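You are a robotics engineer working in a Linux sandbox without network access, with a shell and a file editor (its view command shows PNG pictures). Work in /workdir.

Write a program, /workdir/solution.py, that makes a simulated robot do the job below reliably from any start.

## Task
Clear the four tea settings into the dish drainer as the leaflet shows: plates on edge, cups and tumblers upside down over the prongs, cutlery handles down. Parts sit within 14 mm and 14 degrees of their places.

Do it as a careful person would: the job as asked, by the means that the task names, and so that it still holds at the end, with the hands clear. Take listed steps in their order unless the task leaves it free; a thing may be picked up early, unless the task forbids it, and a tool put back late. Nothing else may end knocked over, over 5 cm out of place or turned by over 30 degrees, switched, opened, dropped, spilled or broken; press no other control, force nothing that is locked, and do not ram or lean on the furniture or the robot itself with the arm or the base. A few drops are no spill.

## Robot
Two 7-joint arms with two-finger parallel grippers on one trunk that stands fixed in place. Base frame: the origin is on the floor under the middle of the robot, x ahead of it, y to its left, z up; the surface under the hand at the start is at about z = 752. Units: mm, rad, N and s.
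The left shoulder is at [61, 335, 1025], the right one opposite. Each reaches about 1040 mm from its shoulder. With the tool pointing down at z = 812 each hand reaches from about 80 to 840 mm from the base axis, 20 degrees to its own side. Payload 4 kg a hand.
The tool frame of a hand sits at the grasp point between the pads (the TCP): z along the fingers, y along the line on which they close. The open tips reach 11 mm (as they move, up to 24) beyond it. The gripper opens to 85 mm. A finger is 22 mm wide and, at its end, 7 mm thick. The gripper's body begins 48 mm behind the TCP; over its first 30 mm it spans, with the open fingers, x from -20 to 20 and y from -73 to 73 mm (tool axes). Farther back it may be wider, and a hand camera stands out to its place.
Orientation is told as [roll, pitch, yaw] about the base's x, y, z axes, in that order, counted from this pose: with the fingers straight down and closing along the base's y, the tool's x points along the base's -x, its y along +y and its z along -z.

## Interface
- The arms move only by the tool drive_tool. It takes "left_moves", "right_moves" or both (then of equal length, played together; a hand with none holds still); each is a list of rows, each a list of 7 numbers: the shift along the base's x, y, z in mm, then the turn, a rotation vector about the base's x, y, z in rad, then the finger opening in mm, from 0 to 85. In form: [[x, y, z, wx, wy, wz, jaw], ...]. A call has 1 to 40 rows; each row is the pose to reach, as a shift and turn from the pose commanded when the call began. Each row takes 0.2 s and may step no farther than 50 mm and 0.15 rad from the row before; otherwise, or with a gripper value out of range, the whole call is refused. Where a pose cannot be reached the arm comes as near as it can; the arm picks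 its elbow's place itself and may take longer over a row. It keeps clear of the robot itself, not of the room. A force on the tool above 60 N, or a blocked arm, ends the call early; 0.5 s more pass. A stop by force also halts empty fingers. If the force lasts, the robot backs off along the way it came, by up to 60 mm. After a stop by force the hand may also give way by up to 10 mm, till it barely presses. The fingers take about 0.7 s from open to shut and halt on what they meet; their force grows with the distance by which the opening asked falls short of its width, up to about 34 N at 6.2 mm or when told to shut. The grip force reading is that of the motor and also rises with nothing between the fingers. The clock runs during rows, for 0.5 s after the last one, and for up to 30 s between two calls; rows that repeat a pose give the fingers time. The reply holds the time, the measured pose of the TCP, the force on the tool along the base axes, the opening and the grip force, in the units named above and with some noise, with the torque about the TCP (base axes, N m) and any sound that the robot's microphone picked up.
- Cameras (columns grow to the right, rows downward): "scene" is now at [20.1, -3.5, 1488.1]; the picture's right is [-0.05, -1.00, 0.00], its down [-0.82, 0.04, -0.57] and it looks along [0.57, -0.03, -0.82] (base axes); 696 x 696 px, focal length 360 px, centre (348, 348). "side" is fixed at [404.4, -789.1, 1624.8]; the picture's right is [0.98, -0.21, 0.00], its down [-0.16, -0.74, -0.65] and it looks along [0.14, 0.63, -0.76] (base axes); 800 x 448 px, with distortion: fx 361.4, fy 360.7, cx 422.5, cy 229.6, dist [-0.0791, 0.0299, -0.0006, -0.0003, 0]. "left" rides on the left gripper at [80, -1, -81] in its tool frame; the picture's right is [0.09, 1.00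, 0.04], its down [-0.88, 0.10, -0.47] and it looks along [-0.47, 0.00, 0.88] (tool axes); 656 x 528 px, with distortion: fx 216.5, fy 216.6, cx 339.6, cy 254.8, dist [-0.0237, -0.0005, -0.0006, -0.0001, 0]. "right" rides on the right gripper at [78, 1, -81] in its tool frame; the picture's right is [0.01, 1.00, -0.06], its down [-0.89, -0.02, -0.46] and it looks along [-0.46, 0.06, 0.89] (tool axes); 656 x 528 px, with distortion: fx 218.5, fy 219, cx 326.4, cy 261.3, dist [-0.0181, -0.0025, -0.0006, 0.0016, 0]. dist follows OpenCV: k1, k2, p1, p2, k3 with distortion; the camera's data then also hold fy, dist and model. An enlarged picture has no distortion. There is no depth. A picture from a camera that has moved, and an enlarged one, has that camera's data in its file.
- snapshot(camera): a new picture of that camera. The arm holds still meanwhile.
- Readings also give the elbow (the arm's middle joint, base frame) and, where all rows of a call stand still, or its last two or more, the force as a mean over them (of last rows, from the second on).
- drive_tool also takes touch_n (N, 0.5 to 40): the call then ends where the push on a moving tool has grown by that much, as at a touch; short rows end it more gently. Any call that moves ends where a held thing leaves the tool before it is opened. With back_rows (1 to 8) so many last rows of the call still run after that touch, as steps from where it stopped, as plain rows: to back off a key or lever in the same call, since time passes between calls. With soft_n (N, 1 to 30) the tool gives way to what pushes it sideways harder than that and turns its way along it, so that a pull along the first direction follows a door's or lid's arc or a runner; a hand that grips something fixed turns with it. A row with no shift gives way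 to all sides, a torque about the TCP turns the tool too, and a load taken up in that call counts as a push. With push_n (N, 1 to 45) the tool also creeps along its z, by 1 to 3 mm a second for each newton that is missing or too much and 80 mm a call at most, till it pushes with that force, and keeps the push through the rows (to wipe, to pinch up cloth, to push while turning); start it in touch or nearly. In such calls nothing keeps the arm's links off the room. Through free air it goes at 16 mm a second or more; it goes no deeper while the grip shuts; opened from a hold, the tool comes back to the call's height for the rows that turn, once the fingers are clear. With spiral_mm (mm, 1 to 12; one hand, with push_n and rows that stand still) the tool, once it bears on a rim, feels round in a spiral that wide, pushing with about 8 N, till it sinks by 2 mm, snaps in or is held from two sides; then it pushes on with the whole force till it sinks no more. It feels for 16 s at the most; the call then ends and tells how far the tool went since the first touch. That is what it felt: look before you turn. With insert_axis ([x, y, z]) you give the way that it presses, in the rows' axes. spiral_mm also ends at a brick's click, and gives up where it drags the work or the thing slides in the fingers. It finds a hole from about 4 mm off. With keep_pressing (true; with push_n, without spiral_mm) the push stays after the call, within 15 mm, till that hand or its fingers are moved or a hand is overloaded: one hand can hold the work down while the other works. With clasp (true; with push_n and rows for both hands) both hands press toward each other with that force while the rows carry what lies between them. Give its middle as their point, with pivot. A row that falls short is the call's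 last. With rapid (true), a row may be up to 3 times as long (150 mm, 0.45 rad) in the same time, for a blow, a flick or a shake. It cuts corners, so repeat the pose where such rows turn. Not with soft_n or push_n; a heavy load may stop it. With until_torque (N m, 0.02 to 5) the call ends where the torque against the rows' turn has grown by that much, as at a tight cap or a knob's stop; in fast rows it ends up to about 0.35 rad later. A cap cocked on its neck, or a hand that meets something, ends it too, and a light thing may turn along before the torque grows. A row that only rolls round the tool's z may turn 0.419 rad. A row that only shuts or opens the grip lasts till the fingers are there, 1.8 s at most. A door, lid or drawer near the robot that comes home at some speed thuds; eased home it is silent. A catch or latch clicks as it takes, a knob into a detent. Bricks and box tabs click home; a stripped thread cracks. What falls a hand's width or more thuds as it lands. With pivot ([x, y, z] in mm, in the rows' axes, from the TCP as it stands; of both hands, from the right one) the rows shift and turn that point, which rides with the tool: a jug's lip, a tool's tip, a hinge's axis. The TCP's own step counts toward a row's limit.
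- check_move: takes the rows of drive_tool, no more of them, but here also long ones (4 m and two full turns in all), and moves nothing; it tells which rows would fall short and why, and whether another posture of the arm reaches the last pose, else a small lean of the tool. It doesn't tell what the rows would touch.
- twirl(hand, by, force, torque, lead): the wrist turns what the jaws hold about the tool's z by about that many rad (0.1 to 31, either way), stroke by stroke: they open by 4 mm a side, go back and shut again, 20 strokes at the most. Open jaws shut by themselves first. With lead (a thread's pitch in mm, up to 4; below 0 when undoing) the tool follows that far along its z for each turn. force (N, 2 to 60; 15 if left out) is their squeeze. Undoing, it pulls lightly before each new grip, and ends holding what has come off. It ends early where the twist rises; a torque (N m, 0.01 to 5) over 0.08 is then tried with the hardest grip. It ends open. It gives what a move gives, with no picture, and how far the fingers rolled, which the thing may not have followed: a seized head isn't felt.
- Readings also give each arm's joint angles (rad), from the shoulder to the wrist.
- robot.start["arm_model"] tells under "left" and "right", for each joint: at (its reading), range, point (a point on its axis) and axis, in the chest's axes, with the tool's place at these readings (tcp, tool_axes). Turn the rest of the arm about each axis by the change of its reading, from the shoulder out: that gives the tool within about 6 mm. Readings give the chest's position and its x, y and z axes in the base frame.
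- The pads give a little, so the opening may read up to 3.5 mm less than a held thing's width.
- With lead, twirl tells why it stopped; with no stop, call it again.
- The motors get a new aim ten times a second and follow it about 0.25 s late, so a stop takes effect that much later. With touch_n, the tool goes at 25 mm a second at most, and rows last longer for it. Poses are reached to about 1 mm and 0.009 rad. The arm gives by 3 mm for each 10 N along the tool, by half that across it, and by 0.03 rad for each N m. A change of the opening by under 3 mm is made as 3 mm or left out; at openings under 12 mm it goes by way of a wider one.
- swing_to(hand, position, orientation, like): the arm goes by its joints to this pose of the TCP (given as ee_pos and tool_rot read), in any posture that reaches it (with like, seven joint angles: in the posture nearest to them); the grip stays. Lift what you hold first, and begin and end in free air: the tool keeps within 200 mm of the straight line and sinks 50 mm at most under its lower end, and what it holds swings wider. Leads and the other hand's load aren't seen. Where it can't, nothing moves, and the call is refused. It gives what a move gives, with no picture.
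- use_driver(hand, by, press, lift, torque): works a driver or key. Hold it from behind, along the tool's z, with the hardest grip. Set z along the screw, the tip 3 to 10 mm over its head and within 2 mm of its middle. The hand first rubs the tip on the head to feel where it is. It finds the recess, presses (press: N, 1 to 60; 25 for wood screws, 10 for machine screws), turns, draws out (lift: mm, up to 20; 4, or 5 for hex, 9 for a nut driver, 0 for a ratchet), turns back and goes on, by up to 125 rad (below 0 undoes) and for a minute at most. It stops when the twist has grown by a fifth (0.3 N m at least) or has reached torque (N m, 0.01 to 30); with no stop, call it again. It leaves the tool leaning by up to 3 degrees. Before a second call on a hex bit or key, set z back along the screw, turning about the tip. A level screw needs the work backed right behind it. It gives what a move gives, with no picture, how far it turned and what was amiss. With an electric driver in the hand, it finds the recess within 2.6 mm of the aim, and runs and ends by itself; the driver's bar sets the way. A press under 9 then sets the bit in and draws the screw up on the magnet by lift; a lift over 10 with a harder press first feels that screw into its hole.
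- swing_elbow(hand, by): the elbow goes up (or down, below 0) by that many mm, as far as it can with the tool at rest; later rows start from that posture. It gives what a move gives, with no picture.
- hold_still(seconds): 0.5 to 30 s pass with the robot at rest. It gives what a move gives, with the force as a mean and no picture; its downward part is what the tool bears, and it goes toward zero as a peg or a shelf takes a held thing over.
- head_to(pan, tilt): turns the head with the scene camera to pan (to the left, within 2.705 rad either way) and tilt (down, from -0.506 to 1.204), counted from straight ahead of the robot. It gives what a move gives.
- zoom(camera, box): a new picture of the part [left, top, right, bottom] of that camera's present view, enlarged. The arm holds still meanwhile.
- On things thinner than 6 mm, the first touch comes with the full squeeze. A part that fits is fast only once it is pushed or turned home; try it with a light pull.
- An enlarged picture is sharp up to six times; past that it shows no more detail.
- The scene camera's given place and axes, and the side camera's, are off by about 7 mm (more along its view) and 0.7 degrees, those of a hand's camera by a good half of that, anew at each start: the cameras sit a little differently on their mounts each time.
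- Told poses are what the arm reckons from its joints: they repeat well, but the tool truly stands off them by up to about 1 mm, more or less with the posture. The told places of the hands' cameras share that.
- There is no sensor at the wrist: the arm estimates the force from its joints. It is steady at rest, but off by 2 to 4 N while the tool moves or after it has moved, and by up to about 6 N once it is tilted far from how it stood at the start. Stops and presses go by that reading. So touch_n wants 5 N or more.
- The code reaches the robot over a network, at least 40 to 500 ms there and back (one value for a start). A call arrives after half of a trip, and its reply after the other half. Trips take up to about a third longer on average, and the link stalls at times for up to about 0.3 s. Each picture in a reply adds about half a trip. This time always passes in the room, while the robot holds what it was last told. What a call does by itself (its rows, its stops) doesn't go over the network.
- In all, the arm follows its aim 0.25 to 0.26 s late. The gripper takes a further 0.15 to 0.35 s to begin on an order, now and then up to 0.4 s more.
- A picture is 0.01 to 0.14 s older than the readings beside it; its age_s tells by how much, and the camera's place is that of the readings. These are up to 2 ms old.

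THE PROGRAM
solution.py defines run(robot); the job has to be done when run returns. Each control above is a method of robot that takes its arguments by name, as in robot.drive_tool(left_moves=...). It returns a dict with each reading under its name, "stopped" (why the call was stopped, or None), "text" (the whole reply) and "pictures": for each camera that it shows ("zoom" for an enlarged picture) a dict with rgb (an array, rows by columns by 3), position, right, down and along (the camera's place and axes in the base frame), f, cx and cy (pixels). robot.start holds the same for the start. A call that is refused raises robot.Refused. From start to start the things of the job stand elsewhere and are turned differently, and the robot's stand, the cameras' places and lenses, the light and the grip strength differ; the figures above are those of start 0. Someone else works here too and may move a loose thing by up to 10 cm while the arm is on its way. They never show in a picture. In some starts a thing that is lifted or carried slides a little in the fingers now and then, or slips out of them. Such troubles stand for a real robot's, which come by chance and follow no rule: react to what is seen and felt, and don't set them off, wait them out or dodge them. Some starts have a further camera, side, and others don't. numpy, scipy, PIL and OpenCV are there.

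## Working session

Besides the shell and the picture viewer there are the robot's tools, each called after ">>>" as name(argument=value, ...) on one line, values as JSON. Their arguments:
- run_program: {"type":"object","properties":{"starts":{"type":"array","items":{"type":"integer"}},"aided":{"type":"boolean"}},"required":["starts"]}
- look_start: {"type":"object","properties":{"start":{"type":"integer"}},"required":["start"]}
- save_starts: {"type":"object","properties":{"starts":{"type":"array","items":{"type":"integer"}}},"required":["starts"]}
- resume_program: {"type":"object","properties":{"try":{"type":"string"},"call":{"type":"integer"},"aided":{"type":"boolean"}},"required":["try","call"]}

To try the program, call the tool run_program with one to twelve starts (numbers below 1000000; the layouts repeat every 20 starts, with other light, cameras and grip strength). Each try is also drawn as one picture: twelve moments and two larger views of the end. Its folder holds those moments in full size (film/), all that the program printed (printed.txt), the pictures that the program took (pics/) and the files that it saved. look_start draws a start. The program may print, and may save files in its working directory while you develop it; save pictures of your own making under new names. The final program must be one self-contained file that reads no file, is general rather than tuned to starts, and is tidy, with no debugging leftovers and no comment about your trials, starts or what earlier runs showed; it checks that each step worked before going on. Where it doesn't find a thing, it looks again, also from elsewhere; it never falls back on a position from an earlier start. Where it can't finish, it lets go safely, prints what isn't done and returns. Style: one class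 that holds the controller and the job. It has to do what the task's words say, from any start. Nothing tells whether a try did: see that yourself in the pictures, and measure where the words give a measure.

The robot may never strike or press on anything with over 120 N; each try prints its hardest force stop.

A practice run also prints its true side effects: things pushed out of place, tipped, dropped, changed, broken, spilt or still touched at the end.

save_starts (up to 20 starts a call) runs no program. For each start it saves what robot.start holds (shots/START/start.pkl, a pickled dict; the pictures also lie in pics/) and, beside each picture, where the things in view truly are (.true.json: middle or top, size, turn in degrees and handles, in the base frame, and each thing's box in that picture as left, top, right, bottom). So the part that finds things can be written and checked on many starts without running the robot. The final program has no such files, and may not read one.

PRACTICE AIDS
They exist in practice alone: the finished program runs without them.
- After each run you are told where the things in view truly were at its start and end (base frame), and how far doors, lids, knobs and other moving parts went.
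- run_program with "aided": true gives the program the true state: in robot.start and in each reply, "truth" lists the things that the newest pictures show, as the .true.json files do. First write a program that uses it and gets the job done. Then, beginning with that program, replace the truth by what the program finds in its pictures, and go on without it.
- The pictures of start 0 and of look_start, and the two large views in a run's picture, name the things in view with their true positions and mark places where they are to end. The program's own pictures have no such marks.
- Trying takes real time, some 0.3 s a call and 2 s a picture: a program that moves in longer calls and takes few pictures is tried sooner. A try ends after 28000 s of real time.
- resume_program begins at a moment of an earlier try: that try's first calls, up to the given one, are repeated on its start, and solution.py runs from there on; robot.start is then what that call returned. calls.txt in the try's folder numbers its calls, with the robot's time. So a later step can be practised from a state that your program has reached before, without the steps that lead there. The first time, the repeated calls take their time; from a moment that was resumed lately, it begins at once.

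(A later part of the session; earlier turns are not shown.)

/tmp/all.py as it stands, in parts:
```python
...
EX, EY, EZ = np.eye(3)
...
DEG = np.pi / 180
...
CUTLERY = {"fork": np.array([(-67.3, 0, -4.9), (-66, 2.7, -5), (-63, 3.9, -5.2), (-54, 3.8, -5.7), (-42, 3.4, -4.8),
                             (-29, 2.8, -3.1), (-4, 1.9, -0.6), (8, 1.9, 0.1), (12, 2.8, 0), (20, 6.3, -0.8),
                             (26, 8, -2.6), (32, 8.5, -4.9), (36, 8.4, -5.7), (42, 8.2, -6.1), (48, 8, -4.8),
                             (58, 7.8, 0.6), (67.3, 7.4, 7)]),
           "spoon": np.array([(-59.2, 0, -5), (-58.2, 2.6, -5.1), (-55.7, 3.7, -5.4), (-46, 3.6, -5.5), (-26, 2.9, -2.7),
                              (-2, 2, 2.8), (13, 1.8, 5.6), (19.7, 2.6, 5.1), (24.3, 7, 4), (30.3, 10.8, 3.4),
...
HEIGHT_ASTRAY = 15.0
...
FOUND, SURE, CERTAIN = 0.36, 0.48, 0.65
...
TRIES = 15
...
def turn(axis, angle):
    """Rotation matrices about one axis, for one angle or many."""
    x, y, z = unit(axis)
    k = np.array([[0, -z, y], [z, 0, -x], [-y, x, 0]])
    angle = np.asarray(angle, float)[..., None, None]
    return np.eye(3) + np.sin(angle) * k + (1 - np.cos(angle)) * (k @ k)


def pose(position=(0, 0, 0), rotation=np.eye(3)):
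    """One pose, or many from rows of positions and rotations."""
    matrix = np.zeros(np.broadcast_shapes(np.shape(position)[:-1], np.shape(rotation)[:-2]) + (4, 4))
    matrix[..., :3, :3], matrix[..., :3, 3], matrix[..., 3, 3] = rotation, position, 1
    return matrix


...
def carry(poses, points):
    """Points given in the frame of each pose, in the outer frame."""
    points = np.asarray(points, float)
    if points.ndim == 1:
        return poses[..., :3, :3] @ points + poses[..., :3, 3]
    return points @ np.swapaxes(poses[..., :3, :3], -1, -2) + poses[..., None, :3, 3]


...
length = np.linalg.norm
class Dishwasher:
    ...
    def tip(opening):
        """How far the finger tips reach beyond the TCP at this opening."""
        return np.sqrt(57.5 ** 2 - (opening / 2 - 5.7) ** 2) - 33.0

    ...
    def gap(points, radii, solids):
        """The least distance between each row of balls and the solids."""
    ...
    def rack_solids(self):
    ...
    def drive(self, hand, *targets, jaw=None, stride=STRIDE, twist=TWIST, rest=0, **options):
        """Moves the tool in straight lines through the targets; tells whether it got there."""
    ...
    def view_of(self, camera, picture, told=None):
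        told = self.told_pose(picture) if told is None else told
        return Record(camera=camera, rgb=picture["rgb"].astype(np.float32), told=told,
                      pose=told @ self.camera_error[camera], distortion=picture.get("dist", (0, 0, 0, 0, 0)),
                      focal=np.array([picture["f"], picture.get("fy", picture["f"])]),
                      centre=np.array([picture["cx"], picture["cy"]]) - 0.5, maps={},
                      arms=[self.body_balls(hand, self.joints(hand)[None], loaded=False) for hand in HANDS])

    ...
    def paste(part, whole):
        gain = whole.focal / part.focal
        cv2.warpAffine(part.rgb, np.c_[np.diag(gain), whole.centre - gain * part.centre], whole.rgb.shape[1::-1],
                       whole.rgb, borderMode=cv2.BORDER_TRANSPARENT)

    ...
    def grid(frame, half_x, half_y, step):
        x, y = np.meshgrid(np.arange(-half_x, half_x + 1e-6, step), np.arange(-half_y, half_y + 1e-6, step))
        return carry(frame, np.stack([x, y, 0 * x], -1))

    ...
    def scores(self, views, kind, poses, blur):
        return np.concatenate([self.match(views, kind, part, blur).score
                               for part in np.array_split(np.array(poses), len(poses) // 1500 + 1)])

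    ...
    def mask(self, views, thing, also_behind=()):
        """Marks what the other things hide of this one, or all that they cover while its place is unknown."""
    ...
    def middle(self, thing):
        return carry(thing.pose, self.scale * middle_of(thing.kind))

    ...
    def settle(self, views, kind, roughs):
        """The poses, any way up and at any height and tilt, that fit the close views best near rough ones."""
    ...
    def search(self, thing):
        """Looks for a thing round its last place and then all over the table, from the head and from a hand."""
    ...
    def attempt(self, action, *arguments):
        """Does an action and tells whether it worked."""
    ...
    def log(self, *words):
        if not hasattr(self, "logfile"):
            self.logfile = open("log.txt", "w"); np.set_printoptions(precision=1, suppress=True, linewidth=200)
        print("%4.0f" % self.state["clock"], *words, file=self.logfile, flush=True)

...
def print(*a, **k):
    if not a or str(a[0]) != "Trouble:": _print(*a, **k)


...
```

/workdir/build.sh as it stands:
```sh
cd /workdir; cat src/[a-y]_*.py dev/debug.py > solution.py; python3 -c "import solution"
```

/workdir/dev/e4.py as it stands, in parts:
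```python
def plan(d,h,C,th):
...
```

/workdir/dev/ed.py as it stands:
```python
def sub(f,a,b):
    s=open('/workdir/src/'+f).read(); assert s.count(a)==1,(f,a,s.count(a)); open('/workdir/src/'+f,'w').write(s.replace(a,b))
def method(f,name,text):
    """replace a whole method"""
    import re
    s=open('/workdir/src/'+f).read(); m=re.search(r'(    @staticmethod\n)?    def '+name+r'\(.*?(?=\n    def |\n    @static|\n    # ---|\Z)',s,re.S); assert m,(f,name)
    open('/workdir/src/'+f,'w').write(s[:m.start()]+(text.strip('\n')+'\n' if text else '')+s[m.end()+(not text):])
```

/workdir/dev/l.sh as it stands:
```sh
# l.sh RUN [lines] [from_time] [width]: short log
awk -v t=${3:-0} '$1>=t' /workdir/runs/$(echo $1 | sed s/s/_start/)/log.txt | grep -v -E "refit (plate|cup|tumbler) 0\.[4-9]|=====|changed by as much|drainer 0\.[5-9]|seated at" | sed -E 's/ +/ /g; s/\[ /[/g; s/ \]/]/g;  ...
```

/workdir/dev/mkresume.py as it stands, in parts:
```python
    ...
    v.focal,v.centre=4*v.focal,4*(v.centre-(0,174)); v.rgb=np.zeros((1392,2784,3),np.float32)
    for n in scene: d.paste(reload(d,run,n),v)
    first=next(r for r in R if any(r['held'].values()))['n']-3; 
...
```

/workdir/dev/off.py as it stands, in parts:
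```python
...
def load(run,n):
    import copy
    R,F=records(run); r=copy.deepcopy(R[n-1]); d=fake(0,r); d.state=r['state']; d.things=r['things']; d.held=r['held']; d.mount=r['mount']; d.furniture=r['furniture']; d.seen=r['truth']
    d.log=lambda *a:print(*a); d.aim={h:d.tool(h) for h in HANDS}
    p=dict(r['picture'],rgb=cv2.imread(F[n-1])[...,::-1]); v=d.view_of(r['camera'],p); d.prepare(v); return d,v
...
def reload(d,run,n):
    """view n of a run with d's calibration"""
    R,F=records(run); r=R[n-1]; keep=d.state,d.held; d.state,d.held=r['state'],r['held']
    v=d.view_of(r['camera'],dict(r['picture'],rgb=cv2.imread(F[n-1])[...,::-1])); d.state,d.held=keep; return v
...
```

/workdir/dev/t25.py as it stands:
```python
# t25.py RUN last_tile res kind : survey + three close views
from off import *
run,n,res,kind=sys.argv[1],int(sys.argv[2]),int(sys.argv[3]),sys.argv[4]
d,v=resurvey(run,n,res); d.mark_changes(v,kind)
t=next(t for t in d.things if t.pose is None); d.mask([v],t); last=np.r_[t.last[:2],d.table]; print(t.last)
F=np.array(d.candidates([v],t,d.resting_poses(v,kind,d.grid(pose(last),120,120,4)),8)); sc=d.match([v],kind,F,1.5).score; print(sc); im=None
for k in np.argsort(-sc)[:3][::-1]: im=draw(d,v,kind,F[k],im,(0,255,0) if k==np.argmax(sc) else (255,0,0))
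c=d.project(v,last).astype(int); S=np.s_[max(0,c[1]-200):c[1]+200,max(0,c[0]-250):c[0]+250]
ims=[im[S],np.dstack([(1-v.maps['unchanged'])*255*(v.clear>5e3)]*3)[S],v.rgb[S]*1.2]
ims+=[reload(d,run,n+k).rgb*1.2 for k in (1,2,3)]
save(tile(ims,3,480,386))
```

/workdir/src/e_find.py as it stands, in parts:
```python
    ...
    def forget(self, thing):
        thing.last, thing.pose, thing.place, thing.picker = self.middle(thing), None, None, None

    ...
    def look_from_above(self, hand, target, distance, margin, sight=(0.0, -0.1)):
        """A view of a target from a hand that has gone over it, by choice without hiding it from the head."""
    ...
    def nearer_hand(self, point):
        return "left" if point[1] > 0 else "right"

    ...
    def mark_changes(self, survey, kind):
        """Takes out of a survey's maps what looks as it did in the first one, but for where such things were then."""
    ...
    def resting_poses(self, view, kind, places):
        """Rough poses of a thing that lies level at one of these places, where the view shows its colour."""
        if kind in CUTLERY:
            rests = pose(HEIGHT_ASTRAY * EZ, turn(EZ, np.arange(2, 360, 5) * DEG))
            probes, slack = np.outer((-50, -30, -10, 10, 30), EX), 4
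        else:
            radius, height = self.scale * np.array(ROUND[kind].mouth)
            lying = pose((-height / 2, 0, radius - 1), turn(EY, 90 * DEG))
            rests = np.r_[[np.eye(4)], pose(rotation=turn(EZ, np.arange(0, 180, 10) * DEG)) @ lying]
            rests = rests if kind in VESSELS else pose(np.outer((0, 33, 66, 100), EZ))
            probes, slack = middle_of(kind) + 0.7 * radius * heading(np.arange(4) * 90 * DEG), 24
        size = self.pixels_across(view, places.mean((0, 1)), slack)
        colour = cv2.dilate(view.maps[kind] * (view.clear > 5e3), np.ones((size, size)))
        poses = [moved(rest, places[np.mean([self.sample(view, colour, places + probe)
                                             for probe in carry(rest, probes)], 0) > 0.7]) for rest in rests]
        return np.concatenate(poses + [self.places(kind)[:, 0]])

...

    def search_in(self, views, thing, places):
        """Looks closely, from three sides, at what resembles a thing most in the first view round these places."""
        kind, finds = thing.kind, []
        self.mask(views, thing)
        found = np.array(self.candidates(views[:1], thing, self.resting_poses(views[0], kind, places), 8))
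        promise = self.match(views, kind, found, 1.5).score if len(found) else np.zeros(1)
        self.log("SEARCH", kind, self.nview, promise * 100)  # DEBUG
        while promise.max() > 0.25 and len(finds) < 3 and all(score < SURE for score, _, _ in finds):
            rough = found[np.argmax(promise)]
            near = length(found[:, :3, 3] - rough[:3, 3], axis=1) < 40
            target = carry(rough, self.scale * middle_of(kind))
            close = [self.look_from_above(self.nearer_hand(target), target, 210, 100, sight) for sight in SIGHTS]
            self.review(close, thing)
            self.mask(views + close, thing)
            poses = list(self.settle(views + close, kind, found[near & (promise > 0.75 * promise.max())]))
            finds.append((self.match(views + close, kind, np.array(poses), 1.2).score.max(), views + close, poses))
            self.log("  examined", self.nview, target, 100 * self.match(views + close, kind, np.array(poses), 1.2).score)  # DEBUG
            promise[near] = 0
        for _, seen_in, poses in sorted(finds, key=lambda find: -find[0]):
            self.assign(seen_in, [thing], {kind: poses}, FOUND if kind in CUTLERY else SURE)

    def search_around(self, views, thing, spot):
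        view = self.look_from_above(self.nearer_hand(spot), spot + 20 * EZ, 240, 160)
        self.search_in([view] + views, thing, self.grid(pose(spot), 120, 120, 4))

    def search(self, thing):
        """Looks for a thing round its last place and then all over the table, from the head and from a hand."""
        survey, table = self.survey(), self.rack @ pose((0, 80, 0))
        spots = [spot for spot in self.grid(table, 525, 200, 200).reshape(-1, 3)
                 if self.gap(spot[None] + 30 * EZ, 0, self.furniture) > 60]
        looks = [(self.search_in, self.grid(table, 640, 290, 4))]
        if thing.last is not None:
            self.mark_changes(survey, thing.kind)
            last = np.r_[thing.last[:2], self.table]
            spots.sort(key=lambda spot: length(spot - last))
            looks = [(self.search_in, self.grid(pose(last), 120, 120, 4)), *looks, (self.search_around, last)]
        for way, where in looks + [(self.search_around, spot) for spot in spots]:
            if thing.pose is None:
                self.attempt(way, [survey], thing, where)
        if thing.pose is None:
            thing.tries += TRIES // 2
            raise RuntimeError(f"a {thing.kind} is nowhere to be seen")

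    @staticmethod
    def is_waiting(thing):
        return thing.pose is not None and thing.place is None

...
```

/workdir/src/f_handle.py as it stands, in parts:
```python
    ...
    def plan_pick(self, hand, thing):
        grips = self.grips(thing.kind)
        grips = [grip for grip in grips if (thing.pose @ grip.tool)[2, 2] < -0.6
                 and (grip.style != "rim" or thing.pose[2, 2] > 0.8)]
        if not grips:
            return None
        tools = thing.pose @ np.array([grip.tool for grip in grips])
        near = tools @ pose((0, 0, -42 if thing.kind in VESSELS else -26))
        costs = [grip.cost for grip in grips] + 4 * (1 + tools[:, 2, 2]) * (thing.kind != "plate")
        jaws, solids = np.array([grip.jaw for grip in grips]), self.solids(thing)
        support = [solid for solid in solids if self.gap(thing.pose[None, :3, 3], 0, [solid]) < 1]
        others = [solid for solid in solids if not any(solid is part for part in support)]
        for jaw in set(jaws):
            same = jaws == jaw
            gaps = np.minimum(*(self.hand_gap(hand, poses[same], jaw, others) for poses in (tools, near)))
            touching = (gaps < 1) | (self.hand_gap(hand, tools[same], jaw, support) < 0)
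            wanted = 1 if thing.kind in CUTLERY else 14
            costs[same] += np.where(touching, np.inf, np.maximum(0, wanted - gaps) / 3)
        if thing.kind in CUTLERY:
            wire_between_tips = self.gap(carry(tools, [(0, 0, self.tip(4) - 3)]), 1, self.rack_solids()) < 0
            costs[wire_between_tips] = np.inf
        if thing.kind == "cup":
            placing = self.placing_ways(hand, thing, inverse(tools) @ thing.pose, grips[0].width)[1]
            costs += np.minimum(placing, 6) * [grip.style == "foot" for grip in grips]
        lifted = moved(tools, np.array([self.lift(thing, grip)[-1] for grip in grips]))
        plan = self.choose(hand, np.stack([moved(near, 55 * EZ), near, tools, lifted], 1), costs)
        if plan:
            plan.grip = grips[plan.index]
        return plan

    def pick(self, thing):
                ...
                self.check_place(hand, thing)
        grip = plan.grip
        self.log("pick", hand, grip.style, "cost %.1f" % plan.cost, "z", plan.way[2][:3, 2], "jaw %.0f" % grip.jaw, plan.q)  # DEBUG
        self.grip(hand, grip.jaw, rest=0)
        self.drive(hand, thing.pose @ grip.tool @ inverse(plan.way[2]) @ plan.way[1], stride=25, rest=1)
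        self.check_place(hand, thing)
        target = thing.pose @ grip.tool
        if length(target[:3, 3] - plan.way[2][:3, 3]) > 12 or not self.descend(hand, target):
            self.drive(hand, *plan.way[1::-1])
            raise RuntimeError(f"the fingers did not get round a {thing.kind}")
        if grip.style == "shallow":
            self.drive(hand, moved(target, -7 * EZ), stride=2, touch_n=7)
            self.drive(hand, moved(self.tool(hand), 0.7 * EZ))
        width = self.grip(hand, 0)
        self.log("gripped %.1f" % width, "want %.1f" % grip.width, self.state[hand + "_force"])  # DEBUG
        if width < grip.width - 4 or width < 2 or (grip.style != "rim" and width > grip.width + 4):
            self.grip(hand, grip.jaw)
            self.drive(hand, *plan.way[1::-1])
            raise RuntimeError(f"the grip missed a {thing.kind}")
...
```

>>> resume_program(try="019_start22", call=178, aided=true)

```text
start 22: the program ran to its end; ended at 440 s after 85 calls; force stops 0; side effects: none; picture: runs/025_start22/film.png
truly, at the start (base frame, mm): dish drainer middle [547.0, -59.0, 794.0], turned -99.0 degrees; blue cake plate middle [501.0, 285.0, 755.0], turned -66.0 degrees; cake fork middle [493.0, 303.0, 767.0], turned 24.0 degrees; coffee spoon middle [510.0, 269.0, 765.0], turned -156.0 degrees; blue cup middle [445.0, 430.0, 773.0], turned 111.0 degrees; yellow tumbler middle [701.0, -514.0, 784.0], turned 125.0 degrees; blue cake plate middle [683.0, 267.0, 755.0], turned -104.0 degrees; cake fork middle [688.0, 287.0, 767.0], turned -17.0 degrees; coffee spoon middle [678.0, 246.0, 765.0], turned -14.0 degrees; blue cup middle [678.0, 434.0, 773.0], turned 53.0 degrees; yellow tumbler middle [768.0, 428.0, 784.0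], turned 87.0 degrees; blue cake plate middle [427.0, -364.0, 755.0], turned 168.0 degrees; cake fork middle [447.0, -368.0, 767.0], turned -101.0 degrees; coffee spoon middle [406.0, -359.0, 765.0], turned -102.0 degrees; blue cup middle [521.0, 411.0, 773.0], turned -109.0 degrees; yellow tumbler middle [515.0, -509.0, 784.0], turned -85.0 degrees
truly, at the end (base frame, mm): dish drainer middle [547.0, -59.0, 794.0], turned -99.0 degrees; blue cake plate middle [501.0, 285.0, 755.0], turned -66.0 degrees; cake fork middle [493.0, 303.0, 767.0], turned 24.0 degrees; coffee spoon middle [445.0, 10.0, 816.0], turned 79.0 degrees; blue cup middle [445.0, 430.0, 773.0], turned 111.0 degrees; yellow tumbler middle [701.0, -514.0, 784.0], turned 125.0 degrees; blue cake plate middle [683.0, 267.0, 755.0], turned -104.0 degrees; cake fork middle [688.0, 287.0, 767.0], turned -17.0 degrees; coffee spoon middle [452.0, 54.0, 816.0], turned 85.0 degrees; blue cup middle [678.0, 434.0, 773.0], turned 53.0 degrees; yellow tumbler middle [768.0, 428.0, 784.0], turned 87.0 degrees; blue cake plate middle [427.0, -364.0, 755.0], turned 168.0 degrees; cake fork middle [447.0, -368.0, 767.0], turned -101.0 degrees; coffee spoon middle [466.0, 142.0, 816.0], turned 81.0 degrees; blue cup middle [521.0, 411.0, 773.0], turned -109.0 degrees; yellow tumbler middle [515.0, -509.0, 784.0], turned -85.0 degrees
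Not in the drainer: fork, fork, fork, fork, plate, plate, plate, plate, cup, cup, cup, cup, tumbler, tumbler, tumbler, tumbler
```

>>> resume_program(try="019_start26", call=134, aided=true)

```text
start 26: the program ran to its end; ended at 305 s after 62 calls; force stops 0; side effects: none; picture: runs/026_start26/film.png
truly, at the start (base frame, mm): dish drainer middle [515.0, -94.0, 789.0], turned -91.0 degrees; blue cake plate middle [357.0, 262.0, 751.0], turned -84.0 degrees; cake fork middle [355.0, 282.0, 763.0], turned 6.0 degrees; coffee spoon middle [360.0, 246.0, 761.0], turned -174.0 degrees; blue cup middle [569.0, -564.0, 768.0], turned 93.0 degrees; yellow tumbler middle [424.0, 360.0, 779.0], turned 123.0 degrees; blue cake plate middle [561.0, 267.0, 751.0], turned -94.0 degrees; cake fork middle [563.0, 287.0, 763.0], turned -4.0 degrees; coffee spoon middle [561.0, 244.0, 761.0], turned 176.0 degrees; blue cup middle [502.0, 397.0, 768.0], turned 83.0 degrees; yellow tumbler middle [572.0, 388.0, 779.0], turned 120.0 degrees; blue cake plate middle [413.0, -386.0, 751.0], turned -88.0 degrees; cake fork middle [413.0, -366.0, 763.0], turned 2.0 degrees; coffee spoon middle [413.0, -406.0, 761.0], turned 2.0 degrees; blue cup middle [496.0, -574.0, 768.0], turned 71.0 degrees; yellow tumbler middle [290.0, 385.0, 779.0], turned -103.0 degrees
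truly, at the end (base frame, mm): dish drainer middle [515.0, -94.0, 789.0], turned -91.0 degrees; blue cake plate middle [357.0, 262.0, 751.0], turned -84.0 degrees; cake fork middle [355.0, 282.0, 763.0], turned 6.0 degrees; coffee spoon middle [408.0, -43.0, 810.0], turned 87.0 degrees; blue cup middle [569.0, -564.0, 768.0], turned 93.0 degrees; yellow tumbler middle [424.0, 360.0, 779.0], turned 123.0 degrees; blue cake plate middle [561.0, 267.0, 751.0], turned -94.0 degrees; cake fork middle [563.0, 287.0, 763.0], turned -4.0 degrees; coffee spoon middle [410.0, 0.0, 810.0], turned 80.0 degrees; blue cup middle [502.0, 397.0, 768.0], turned 83.0 degrees; yellow tumbler middle [572.0, 388.0, 779.0], turned 120.0 degrees; blue cake plate middle [413.0, -386.0, 751.0], turned -88.0 degrees; cake fork middle [413.0, -366.0, 763.0], turned 2.0 degrees; coffee spoon middle [413.0, -406.0, 761.0], turned 2.0 degrees; blue cup middle [496.0, -574.0, 768.0], turned 71.0 degrees; yellow tumbler middle [290.0, 385.0, 779.0], turned -103.0 degrees
Not in the drainer: spoon, spoon, fork, fork, fork, fork, plate, plate, plate, plate, cup, cup, cup, cup, tumbler, tumbler, tumbler, tumbler
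```

>>> resume_program(try="019_start41", call=142, aided=true)

```text
start 41: the program ran to its end; ended at 384 s after 60 calls; force stops 0; side effects: none; picture: runs/027_start41/film.png
truly, at the start (base frame, mm): dish drainer middle [506.0, 2.0, 791.0], turned -97.0 degrees; blue cake plate middle [387.0, 323.0, 753.0], turned -60.0 degrees; cake fork middle [377.0, 340.0, 765.0], turned 30.0 degrees; coffee spoon middle [392.0, 316.0, 762.0], turned -147.0 degrees; blue cup middle [439.0, 519.0, 770.0], turned -10.0 degrees; yellow tumbler middle [381.0, 468.0, 781.0], turned 120.0 degrees; blue cake plate middle [585.0, 320.0, 753.0], turned -124.0 degrees; cake fork middle [597.0, 336.0, 765.0], turned -34.0 degrees; coffee spoon middle [574.0, 300.0, 763.0], turned 146.0 degrees; blue cup middle [442.0, -492.0, 770.0], turned -25.0 degrees; yellow tumbler middle [619.0, 505.0, 781.0], turned 85.0 degrees; blue cake plate middle [345.0, -305.0, 753.0], turned 74.0 degrees; cake fork middle [339.0, -324.0, 765.0], turned 164.0 degrees; coffee spoon middle [350.0, -282.0, 763.0], turned -16.0 degrees; blue cup middle [350.0, -448.0, 770.0], turned -108.0 degrees; yellow tumbler middle [534.0, 515.0, 781.0], turned -91.0 degrees
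truly, at the end (base frame, mm): dish drainer middle [506.0, 2.0, 791.0], turned -97.0 degrees; blue cake plate middle [387.0, 323.0, 753.0], turned -60.0 degrees; cake fork middle [377.0, 340.0, 765.0], turned 30.0 degrees; coffee spoon middle [405.0, 64.0, 812.0], turned 84.0 degrees; blue cup middle [439.0, 519.0, 770.0], turned -10.0 degrees; yellow tumbler middle [381.0, 468.0, 781.0], turned 120.0 degrees; blue cake plate middle [585.0, 320.0, 753.0], turned -124.0 degrees; cake fork middle [597.0, 336.0, 765.0], turned -34.0 degrees; coffee spoon middle [411.0, 107.0, 812.0], turned 84.0 degrees; blue cup middle [442.0, -492.0, 770.0], turned -25.0 degrees; yellow tumbler middle [619.0, 505.0, 781.0], turned 85.0 degrees; blue cake plate middle [345.0, -305.0, 753.0], turned 74.0 degrees; cake fork middle [339.0, -324.0, 764.0], turned 164.0 degrees; coffee spoon middle [422.0, 193.0, 812.0], turned 73.0 degrees; blue cup middle [350.0, -448.0, 770.0], turned -108.0 degrees; yellow tumbler middle [534.0, 515.0, 781.0], turned -91.0 degrees
Not in the drainer: spoon, fork, fork, fork, fork, plate, plate, plate, plate, cup, cup, cup, cup, tumbler, tumbler, tumbler, tumbler
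```

>>> resume_program(try="019_start24", call=257, aided=true)

```text
start 24: the program ran to its end; ended at 928 s after 276 calls; force stops 0; side effects: none; picture: runs/028_start24/film.png
truly, at the start (base frame, mm): dish drainer middle [546.0, 9.0, 799.0], turned -81.0 degrees; blue cake plate middle [490.0, 320.0, 759.0], turned -75.0 degrees; cake fork middle [485.0, 340.0, 771.0], turned 15.0 degrees; coffee spoon middle [496.0, 299.0, 770.0], turned 21.0 degrees; blue cup middle [435.0, 526.0, 777.0], turned 108.0 degrees; yellow tumbler middle [535.0, 489.0, 789.0], turned 92.0 degrees; blue cake plate middle [683.0, 334.0, 759.0], turned -117.0 degrees; cake fork middle [693.0, 352.0, 771.0], turned -27.0 degrees; coffee spoon middle [674.0, 315.0, 770.0], turned -27.0 degrees; blue cup middle [631.0, 464.0, 777.0], turned 44.0 degrees; yellow tumbler middle [724.0, 475.0, 789.0], turned 53.0 degrees; blue cake plate middle [435.0, -330.0, 759.0], turned -91.0 degrees; cake fork middle [435.0, -309.0, 771.0], turned -1.0 degrees; coffee spoon middle [435.0, -351.0, 770.0], turned -1.0 degrees; blue cup middle [569.0, -454.0, 777.0], turned 89.0 degrees; yellow tumbler middle [389.0, -442.0, 789.0], turned -142.0 degrees
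truly, at the end (base frame, mm): dish drainer middle [568.0, 45.0, 799.0], turned -85.0 degrees; blue cake plate middle [505.0, 347.0, 759.0], turned -83.0 degrees; cake fork middle [510.0, 93.0, 826.0], turned 59.0 degrees; coffee spoon middle [458.0, 75.0, 819.0], turned -59.0 degrees; blue cup middle [435.0, 526.0, 777.0], turned 108.0 degrees; yellow tumbler middle [535.0, 489.0, 789.0], turned 92.0 degrees; blue cake plate middle [693.0, 359.0, 759.0], turned -125.0 degrees; cake fork middle [709.0, 182.0, 784.0], turned -178.0 degrees; coffee spoon middle [457.0, 118.0, 818.0], turned -50.0 degrees; blue cup middle [631.0, 464.0, 777.0], turned 44.0 degrees; yellow tumbler middle [724.0, 475.0, 789.0], turned 53.0 degrees; blue cake plate middle [435.0, -330.0, 759.0], turned -91.0 degrees; cake fork middle [435.0, -309.0, 771.0], turned -1.0 degrees; coffee spoon middle [450.0, 208.0, 818.0], turned -43.0 degrees; blue cup middle [569.0, -454.0, 777.0], turned 89.0 degrees; yellow tumbler middle [389.0, -442.0, 789.0], turned -142.0 degrees
(kinds)
    ~~~~~~~~~~~~~^^^^^^^
  File "solution.py", line 1817, in stow_all
    worked = self.attempt(self.search if thing.pose is None else self.stow, thing)
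  File "solution.py", line 1797, in attempt
    self.log("TROUBLE", trouble); self.trouble(trouble)  # DEBUG
                                  ~~~~~~~~~~~~^^^^^^^^^
  File "solution.py", line 1880, in trouble
    if self.state["clock"] > getattr(self, "limit", 3300): raise ValueError("practice time is up")
                                                           ^^^^^^^^^^^^^^^^^^^^^^^^^^^^^^^^^^^^^^^
ValueError: practice time is up
```

```bash
cd /workdir; for r in 025s22 026s26 027s41 028s24; do echo $r; sh dev/l.sh $r 20; done
```

```text
025s22
 291 SEARCH spoon 8 [37.4 25.7 37.5 28.1 25.2 29.2 22.3 26.2]
 312 examined 11 [524.5 -101.9 760.6] [46.9 34.5 42.6 23.8]
 334 examined 14 [407.6 24.1 760.6] [19.2 31.4 17. 33.9]
 354 examined 17 [415.1 74.4 760.6] [24.8 39.6 18.3 33.2]
 354 v17 found spoon 0.47 [520. -102. 763.] y138 t3
 368 v19 refit spoon 0.58 [520. -102. 763.] y138 t3 d [0.2 0.3 0. -0. 0. 0.1]
 368 pick right shallow cost 1.8 z [-0. -0. -1.] jaw 19
 372 v21 refit spoon 0.61 [520. -102. 763.] y138 t3 d [0. -0.2 0. -0. 0. 0.]
 379 gripped 6.4 want 6.0 
 382 meet cost 2.9 [285. 22. 171.]
 393 v24 FIT spoon 0.47 [520. -394. 893.] y90 t19 d [0.4 0.5 -2.1 -1.2 2.3 1.2] 0 0.53 0.43 0.45
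 401 taken 24.3 want 24.6 
 404 place left 1 cost 1.5 z [0. 0. -1.]
 418 v26 FIT spoon 0.44 [458. 97. 886.] y15 t90 d [-0.5 0.5 -1.6 -0.1 0.6 0.5] 0 0.46 0.36
 426 touched -0.037870318082923404 
 434 v29 FIT spoon 0.54 [459. 97. 815.] y58 t93 | err [7.2 42.6 -0.6] y85 t95 [1.7 4. -0.4] d [0.2 -0.1 -0.5 0.7 1.8 11.5] 0 0.45 
 434 SEAT spoon 1 [-0.8 0.4 -0.6] [-1.5 -2.8 11.7]
026s26
 206 short: right stopped in row 1 (left hand): the held thing left the tool; the commanded pose is now the measured one [-67.3 -3
 217 SEARCH spoon 8 [50.7 41.3 39.1 35.4 36.7 40.1 37.4 41.4]
 236 v11 refit fork 0.51 [562. 288. 763.] y-4 t2 | err [-1.3 0.7 -0.3] y-4 t9 [-0.2 1.2 8.] d [-3. 0.1 0. -0. -0. -1.]
 236 examined 11 [569.7 250.4 757.] [61.5 38.3 51.3 32.4]
 236 v11 found spoon 0.61 [575. 248. 759.] y172 t11 | err [0.1 0.8 -0.5] y172 t16 [-0.3 -0.3 1.7]
 245 v12 refit fork 0.68 [562. 288. 763.] y-5 t2 | err [-1.2 0.8 -0.3] y-4 t9 [-0.2 1.5 8.] d [0.1 0.2 0. -0. 0. -0.3]
 245 v12 refit spoon 0.70 [576. 248. 759.] y172 t11 | err [0.8 0.9 -0.5] y172 t16 [-0.3 -0.5 1.7] d [0.7 0.1 0. 0. 0. -0.2]
 245 pick left handle cost 1.5 z [0.1 -0.1 -1.] jaw 19
 250 v13 refit fork 0.66 [562. 289. 763.] y-7 t2 | err [-1.2 2.2 -0.3] y-4 t9 [0. 3.8 8.] d [0.1 1.3 0. 0. 0. -2.3]
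 250 v13 refit spoon 0.71 [575. 248. 759.] y172 t11 | err [0.1 0.9 -0.5] y172 t16 [-0.3 -0.3 1.7] d [-0.7 -0. 0. 0. 0. 0.2]
 254 gripped 5.2 want 6.0 
 256 meet cost 2.5 [-300. 31. 189.]
 268 v16 FIT spoon 0.55 [549. 242. 891.] y-91 t44 | err [-0.5 2.2 -0.5] y-90 t46 [0.7 0.4 0.4] d [-0.5 1.4 -1.3 0.7 -0.1 -0.6] 0 0
 276 taken 23.5 want 23.7 
 279 place right 2 cost 1.0 z [0. -0. -1.]
 283 v18 FIT spoon 0.56 [410. -3. 879.] y148 t90 | err [-0.5 -0.2 -1.7] y52 t91 [3.5 -0.1 -0.1] d [0.2 -0.9 0.7 -0.1 0.1 0.] 0 0.6
 291 touched -1.3044653877426526 
 299 v21 FIT spoon 0.65 [410. -0. 808.] y87 t96 | err [-0. -0.1 -1.9] y80 t95 [3.3 1.2 -0.2] d [0.5 0.6 -0.3 -2.3 0.6 1.9] 0 0.62 
 299 SEAT spoon 2 [-1.6 0.4 -1.6] [-0.3 -5.9 1.8]
027s41
 268 SEARCH spoon 8 [64.7 65. 64.7 34.7 64.8 30.3 64.8 31.2]
 296 v11 refit fork 0.59 [340. -324. 765.] y163 t2 | err [1.1 -0.4 1.2] y164 t9 [0.4 1.2 5.] d [1.3 0.1 0. 0. -0. -0.7]
 296 examined 11 [317.4 -269.4 759.1] [66.2 46.2 62.9 37.7]
 296 v11 found spoon 0.66 [322. -272. 761.] y-31 t11 | err [0.5 -0.4 -0.4] y-30 t11 [0.5 1. -0.1]
 308 v12 refit fork 0.69 [347. -327. 765.] y164 t2 | err [8. -3.2 1.2] y164 t9 [0.7 2. 5.] d [7. -2.8 0. -0. 0. 0.8]
 308 v12 refit spoon 0.64 [322. -273. 761.] y-30 t11 | err [1. -1.2 -0.4] y-30 t11 [0.2 0.4 -0.1] d [0.5 -0.8 0. -0. 0. 0.7]
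 308 pick right handle cost 3.0 z [-0.3 0.2 -0.9] jaw 19
 312 v13 refit fork 0.54 [349. -328. 765.] y163 t2 | err [9.9 -3.9 1.2] y164 t9 [0.5 1.5 5.] d [1.9 -0.7 0. -0. 0. -0.4]
 312 v13 refit spoon 0.64 [320. -273. 761.] y-30 t11 | err [-0.6 -0.8 -0.4] y-30 t11 [0.1 0.2 -0.1] d [-1.7 0.4 0. 0. -0. 0.2]
 317 gripped 5.2 want 6.0 
 320 meet cost 4.5 [289. 24. 175.]
 335 v16 FIT spoon 0.58 [492. -333. 894.] y90 t23 | err [-0.2 1.8 0.5] y90 t25 [-0.4 -1.4 3.1] d [-0.3 0.7 0.4 -2.8 0.8 0.1] 0 0.4
 345 taken 23.7 want 23.8 
 348 place left 0 cost 1.6 z [-0. -0. -1.]
 358 v18 FIT spoon 0.45 [422. 189. 881.] y129 t91 | err [-0. -1.8 0.7] y77 t92 [0.8 2.4 -0.1] d [0.7 -1.7 -0.3 -0.8 -0.8 -0.5] 0 0
 368 touched 1.0903142465058409 
 377 v21 FIT spoon 0.52 [423. 191. 813.] y94 t96 | err [1.4 -2.1 1.2] y73 t96 [3.9 1. -0.2] d [1.7 -0.9 0.2 -2.5 -0.6 3.5] 0 0.44 
 377 SEAT spoon 0 [0.1 2. 1.1] [1. -6.1 3.5]
028s24
 433 SEARCH fork 8 [38.1 31.4 33.2 31.8 29.8 29.4 30.5 31.3]
 454 examined 11 [595.6 232.3 764.5] [43.3 41.2 40.1 37.6]
 476 examined 14 [752.5 364.8 764.5] [19.2 30.3 22.6 24.8]
 496 examined 17 [627.5 291. 764.5] [33.7 29.4 23. 34.9]
 496 v17 found fork 0.43 [580. 226. 790.] y2 t16
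 506 v19 refit fork 0.51 [580. 227. 790.] y3 t16 d [-0.3 0.7 0. 0. -0. 0.1]
 506 pick left handle cost 1.3 z [-0.2 -0.2 -1.] jaw 19
 511 v21 refit fork 0.48 [580. 222. 790.] y8 t16 d [0.2 -4.7 0. 0. 0. 5.7]
 515 gripped 0.0 want 6.0 
 518 TROUBLE the grip missed a fork
 521 v23 refit fork 0.54 [581. 222. 790.] y7 t16 d [0.7 0.3 0. 0. -0. -1.7]
 521 pick left shallow cost 3.8 z [0.1 -0.2 -1.] jaw 19
 525 v25 refit fork 0.44 [581. 223. 790.] y7 t16 d [-0.1 0.9 0. 0. 0. 0.9]
 532 gripped 0.0 want 6.0 
 535 TROUBLE the grip missed a fork
 538 v27 refit fork 0.53 [581. 222. 790.] y7 t16 d [0.4 -1.1 0. -0. -0. -0.9]
 538 pick left shallow cost 3.8 z [0.1 -0.2 -1.] jaw 19
 543 v29 refit fork 0.46 [581. 223. 790.] y7 t16 d [-0.3 0.4 0. -0. -0. 0.7]
 550 gripped 0.0 want 6.0 
 553 TROUBLE the grip missed a fork
```

```bash
cd /workdir; sh dev/l.sh 028s24 60 553 150 | grep -v "refit" | head -40; cd dev; export OMP_NUM_THREADS=1 OPENBLAS_NUM_THREADS=1; python3 -W ignore t25.py 028_start24 8 425 fork
```

```text
 553 TROUBLE the grip missed a fork
 555 pick left shallow cost 3.8 z [-0.2 -0.2 -1.] jaw 19
 567 gripped 0.0 want 6.0 
 570 TROUBLE the grip missed a fork
 573 pick left shallow cost 2.8 z [-0.2 -0.2 -1.] jaw 14
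 584 gripped 4.0 want 6.0 
 587 TROUBLE a fork slipped out of the left hand
 587 short: left stopped in row 1 (left hand): the held thing left the tool; the commanded pose is now the measured one [-201. 250.5 116.3 0.2 -0.2 -0
 594 SEARCH fork 45 [36.8 32. 39.6 32. 34.1 32.4 38.2 32.]
 616 examined 48 [681.7 181.9 764.5] [34.1 35.6 32.6 35.9]
 634 examined 51 [593.4 238.5 764.5] [46.3 48.7 46.4 43.9]
 634 v51 found fork 0.46 [579. 235. 778.] y3 t179
 634 TROUBLE no hand gets at a fork
 646 SEARCH fork 59 [38.5 33.8 37.1 32.2 32.8 32.6 32. 32.]
 668 examined 62 [593.4 238.5 764.5] [37.5 42.7 38.5 38.2]
 686 examined 65 [633.6 281.7 764.5] [33.7 39.3 35. 33.8]
 686 v65 found fork 0.38 [582. 232. 764.] y4 t168
 697 TROUBLE no hand gets at a fork
 705 SEARCH fork 74 [37.4 36.5 32.2 32.6 39.3 33.6 33.2 29.7]
 726 examined 77 [681.7 181.9 764.5] [34.1 29.5 26.6 27.4]
 746 examined 80 [593.3 240. 764.5] [45. 39.3 46.6 31.7]
 769 examined 83 [460.4 238.6 764.5] [21.6 30.9 19.5 21.5]
 769 v83 found fork 0.47 [583. 234. 763.] y3 t163
 769 TROUBLE no hand gets at a fork
 782 SEARCH fork 91 [38. 36.8 35.5 39.5 34.4 31.3 32.4 33.6]
 802 examined 94 [681.8 181.9 764.5] [30.1 35.3 28.6 40.2]
 834 examined 97 [593.3 238.5 764.5] [48.4 46.4 47.5 45.4]
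 834 v97 found fork 0.48 [586. 234. 778.] y2 t25
 847 TROUBLE no hand gets at a fork
 852 SEARCH fork 106 [38.2 34.4 32.1 36.7 39.4 34.8 31.3 34.3]
 876 examined 109 [681.7 181.9 764.5] [41.3 33.8 31.7 39.6]
 897 examined 112 [593.4 238.4 764.5] [50.1 46.6 47.4 44.7]
 897 v112 found fork 0.50 [587. 234. 778.] y2 t24
 910 pick left shallow cost 5.9 z [0.1 -0.2 -1.] jaw 19
 921 gripped 5.6 want 6.0 
 923 meet cost 4.4 [-281. 22. 183.]
 926 short: left stopped in row 6 (left hand): the held thing left the tool; the commanded pose is now the measured one [-25.7 92.3 -50.4 -0.5 -0.7 -0
 928 TROUBLE a fork slipped out of the left hand
 928 Traceback (most recent call last):
 File "solution.py", line 1794, in attempt
[694.73 352.75 871.47]
[0.38 0.31 0.33 0.32 0.3  0.31 0.3  0.31]
```

View /workdir/dev/m.png

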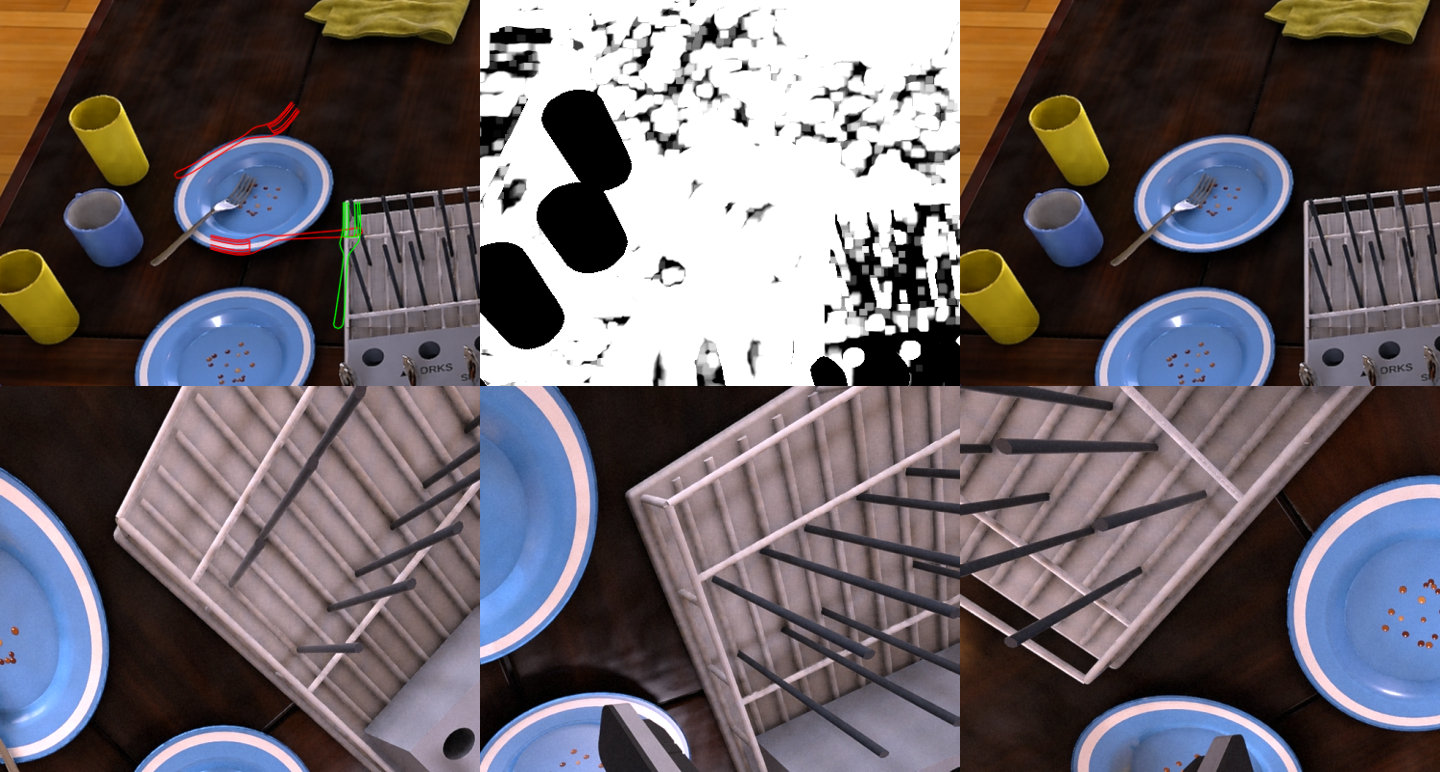

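```bash
cd /workdir/dev; export OMP_NUM_THREADS=1 OPENBLAS_NUM_THREADS=1; cat > t27.py <<'EOF'
from off import *
import re
for run in ('022_start43','023_start43','025_start22','026_start26','027_start41','028_start24'):
    for l in open(f'/workdir/runs/{run}/log.txt'):
        m=re.search(r'v(\d+) found (fork|spoon)',l)
        if not m: continue
        n=int(m[1]); kind=m[2]; c=np.array(re.search(r'\[(.*?)\]',l)[1].split(),float)
        E=[(int(x[1]),np.array(x[2].split(),float)) for x in re.finditer(r'examined (\d+) \[(.*?)\]',open(f'/workdir/runs/{run}/log.txt').read())]
        k=max(e[0] for e in E if e[0]<=n and length(e[1][:2]-c[:2])<40)
        d,_=load(run,k); d.log=lambda *a:0; t=next(t for t in d.things if t.pose is None); V=[reload(d,run,j) for j in (k-2,k-1,k)]; d.mask(V,t)
        yaw=float(re.search(r' y(-?\d+)',l)[1])*DEG; P=np.array(list(d.settle(V,kind,pose(c,turn(EZ,yaw))[None])))
        S=np.array([d.scores(V,kind,P@pose(x*EX),1.2) for x in (0,-24,-12,12,24)]); S2=np.array([d.scores(V,kind,P@pose(x*EX),.6) for x in (0,-24,-12,12,24)])
        print(run,kind,(100*S[0]).round(),(100*(S[0]-S[1:].max(0))).round(),(100*S2[0]).round(),(100*(S2[0]-S2[1:].max(0))).round())
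S=pickle.load(open('res/425.pkl','rb')); print((S['first_survey'].rgb.sum(2)==0).mean())
EOF
python3 -W ignore t27.py
```

```text
022_start43 spoon [48. 48. 53. 47.] [24. 18. 32. 16.] [37. 36. 43. 37.] [20. 16. 29. 17.]
023_start43 spoon [55. 48. 57. 47.] [31. 17. 32. 16.] [43. 37. 45. 37.] [25. 19. 28. 16.]
025_start22 spoon [49. 45. 45. 48.] [27.  8. 23. 17.] [40. 32. 34. 37.] [26.  7. 20. 17.]
026_start26 spoon [65. 44. 55. 38.] [35. 15. 26. 12.] [57. 34. 43. 32.] [34. 16. 23. 17.]
027_start41 spoon [66. 44. 60. 39.] [34. 17. 31. 14.] [56. 34. 47. 30.] [32. 17. 27. 12.]
028_start24 fork [48. 58. 51. 56.] [20. 14. 24. 16.] [38. 41. 39. 43.] [20. 14. 22. 16.]
028_start24 fork [55. 54. 54. 55.] [15. 11. 19. 21.] [40. 44. 40. 40.] [13. 16. 18. 18.]
028_start24 fork [40. 44. 43. 42.] [17.  6. 18.  3.] [29. 37. 32. 34.] [16.  4. 15.  5.]
028_start24 fork [44. 42. 52. 42.] [17.  7. 25.  5.] [34. 33. 39. 34.] [15. 13. 24.  8.]
028_start24 fork [56. 53. 54. 49.] [19.  7. 25. 20.] [42. 40. 39. 39.] [19. 10. 21. 17.]
028_start24 fork [55. 55. 53. 52.] [15.  9. 20. 16.] [41. 43. 40. 37.] [13. 12. 19. 13.]
0.5425114983815563
```

```bash
cd /workdir/dev; cat > e7.py <<'EOF'
from ed import *
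sub('e_find.py','''            rests = pose(HEIGHT_ASTRAY * EZ, turn(EZ, np.arange(2, 360, 5) * DEG))
''','''            tilts = turn(EY, (-0.25, 0, 0.25) if "unchanged" in view.maps else (0,))[:, None]
            rests = pose(HEIGHT_ASTRAY * EZ, turn(EZ, np.arange(2, 360, 5) * DEG) @ tilts).reshape(-1, 4, 4)
''')
sub('e_find.py','that lies level at one','that lies at one')
method('e_find.py','search','''
    def search(self, thing):
        """Looks for a thing at its likely places and then all over the table, from the head and from a hand."""
        survey = self.survey()
        likely = [self.middle(plate) for plate in self.things if plate.kind == "plate" and self.is_waiting(plate)]
        spots = [spot for spot in self.grid(self.rack @ pose((0, 80, 0)), 500, 200, 200).reshape(-1, 3)
                 if self.gap(spot[None] + 30 * EZ, 0, self.furniture) > 20]
        if thing.last is not None:
            self.mark_changes(survey, thing.kind)
            likely, spots = [thing.last], sorted(spots, key=lambda spot: length(spot - thing.last))
        ways = (self.search_in, self.search_around)
        for way, spot in (*product(ways, likely), *product(ways, spots)):
            if thing.pose is None:
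                self.attempt(way, [survey], thing, np.r_[spot[:2], self.table])
        if thing.pose is None:
            thing.tries += TRIES // 2
            raise RuntimeError(f"a {thing.kind} is nowhere to be seen")
''')
method('e_find.py','search_around','''
    def search_around(self, views, thing, spot):
        self.search_in([self.look_from_above(self.nearer_hand(spot), spot + 20 * EZ, 240, 160)] + views, thing, spot)
''')
sub('e_find.py','def search_in(self, views, thing, places):','def search_in(self, views, thing, spot):')
sub('e_find.py','in the first view round these places','in the first view round a spot')
sub('e_find.py','kind, finds = thing.kind, []','kind, places, finds = thing.kind, self.grid(pose(spot), 132, 132, 4), []')
sub('e_find.py','FOUND if kind in CUTLERY else SURE','FOUND if kind in CUTLERY and thing.last is not None else SURE')
sub('f_handle.py','''            wire_between_tips = self.gap(carry(tools, [(0, 0, self.tip(4) - 3)]), 1, self.rack_solids()) < 0
            costs[wire_between_tips] = np.inf
''','''            between_tips = carry(tools, list(product((-10, 0, 10), range(-8, 9, 4), [self.tip(4) - 3])))
            costs[self.gap(between_tips, 2.5, self.rack_solids()) < 0] = np.inf
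''')
sub('f_handle.py','''            self.drive(hand, *plan.way[1::-1])
            raise RuntimeError(f"the grip missed''','''            self.drive(hand, *plan.way[1::-1])
            self.forget(thing)
            raise RuntimeError(f"the grip missed''')
EOF
PYTHONPATH=. python3 e7.py; export OMP_NUM_THREADS=1 OPENBLAS_NUM_THREADS=1
python3 - <<'EOF'
s=open('/workdir/dev/mkresume.py').read()
s=s.replace("    for n in scene: d.paste","    d.paste(d.view_of('scene',dict(d.lens['scene'],rgb=cv2.imread(sorted(glob.glob(f'/workdir/runs/{run}/pics/*_scene.png'),key=lambda p:int(p.split('/')[-1].split('_')[0]))[-1])[...,::-1])),v)\n    for n in scene: d.paste")
open('/workdir/dev/mkresume.py','w').write(s)
EOF
ls ../runs/019_start24/pics/*_scene.png; python3 -W ignore mkresume.py 019s24:425; python3 -W ignore t25.py 028_start24 8 425 fork; python3 - <<'EOF'
import cv2
im=cv2.imread('/workdir/dev/m.png'); cv2.imwrite('/workdir/dev/m.png',im[:386])
EOF
```

```text
../runs/019_start24/pics/000_scene.png
../runs/019_start24/pics/005_scene.png
../runs/019_start24/pics/040_scene.png
../runs/019_start24/pics/298_scene.png
../runs/019_start24/pics/443_scene.png
../runs/019_start24/pics/828_scene.png
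rack [546.31   8.79 749.5 ] 1.023 misfit 0.08 20
019_start24 (257, 424.8, 'drive_tool') [('fork', True)]
[694.73 352.75 871.47]
[0.46 0.46 0.4  0.37 0.39 0.34 0.46 0.44]
```

View /workdir/dev/m.png

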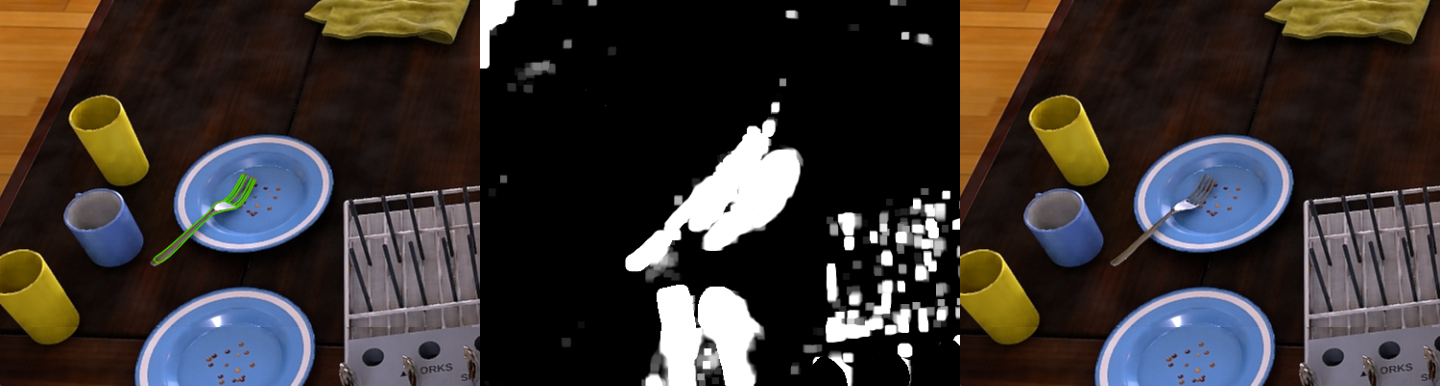

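```bash
cd /workdir/dev; export OMP_NUM_THREADS=1 OPENBLAS_NUM_THREADS=1; timeout 400 python3 -W ignore mock.py 2 3 2>&1 | tail -5 | cut -c1-200; cd ..; sh build.sh; python3 -m pyflakes solution.py 2>&1 | head
```

```text
All four settings are in the drainer.
2 [546. -58.] placed 19/19 clock 952 swing 36 calls 459 cpu 50  
python3.13: No module named pyflakes
```

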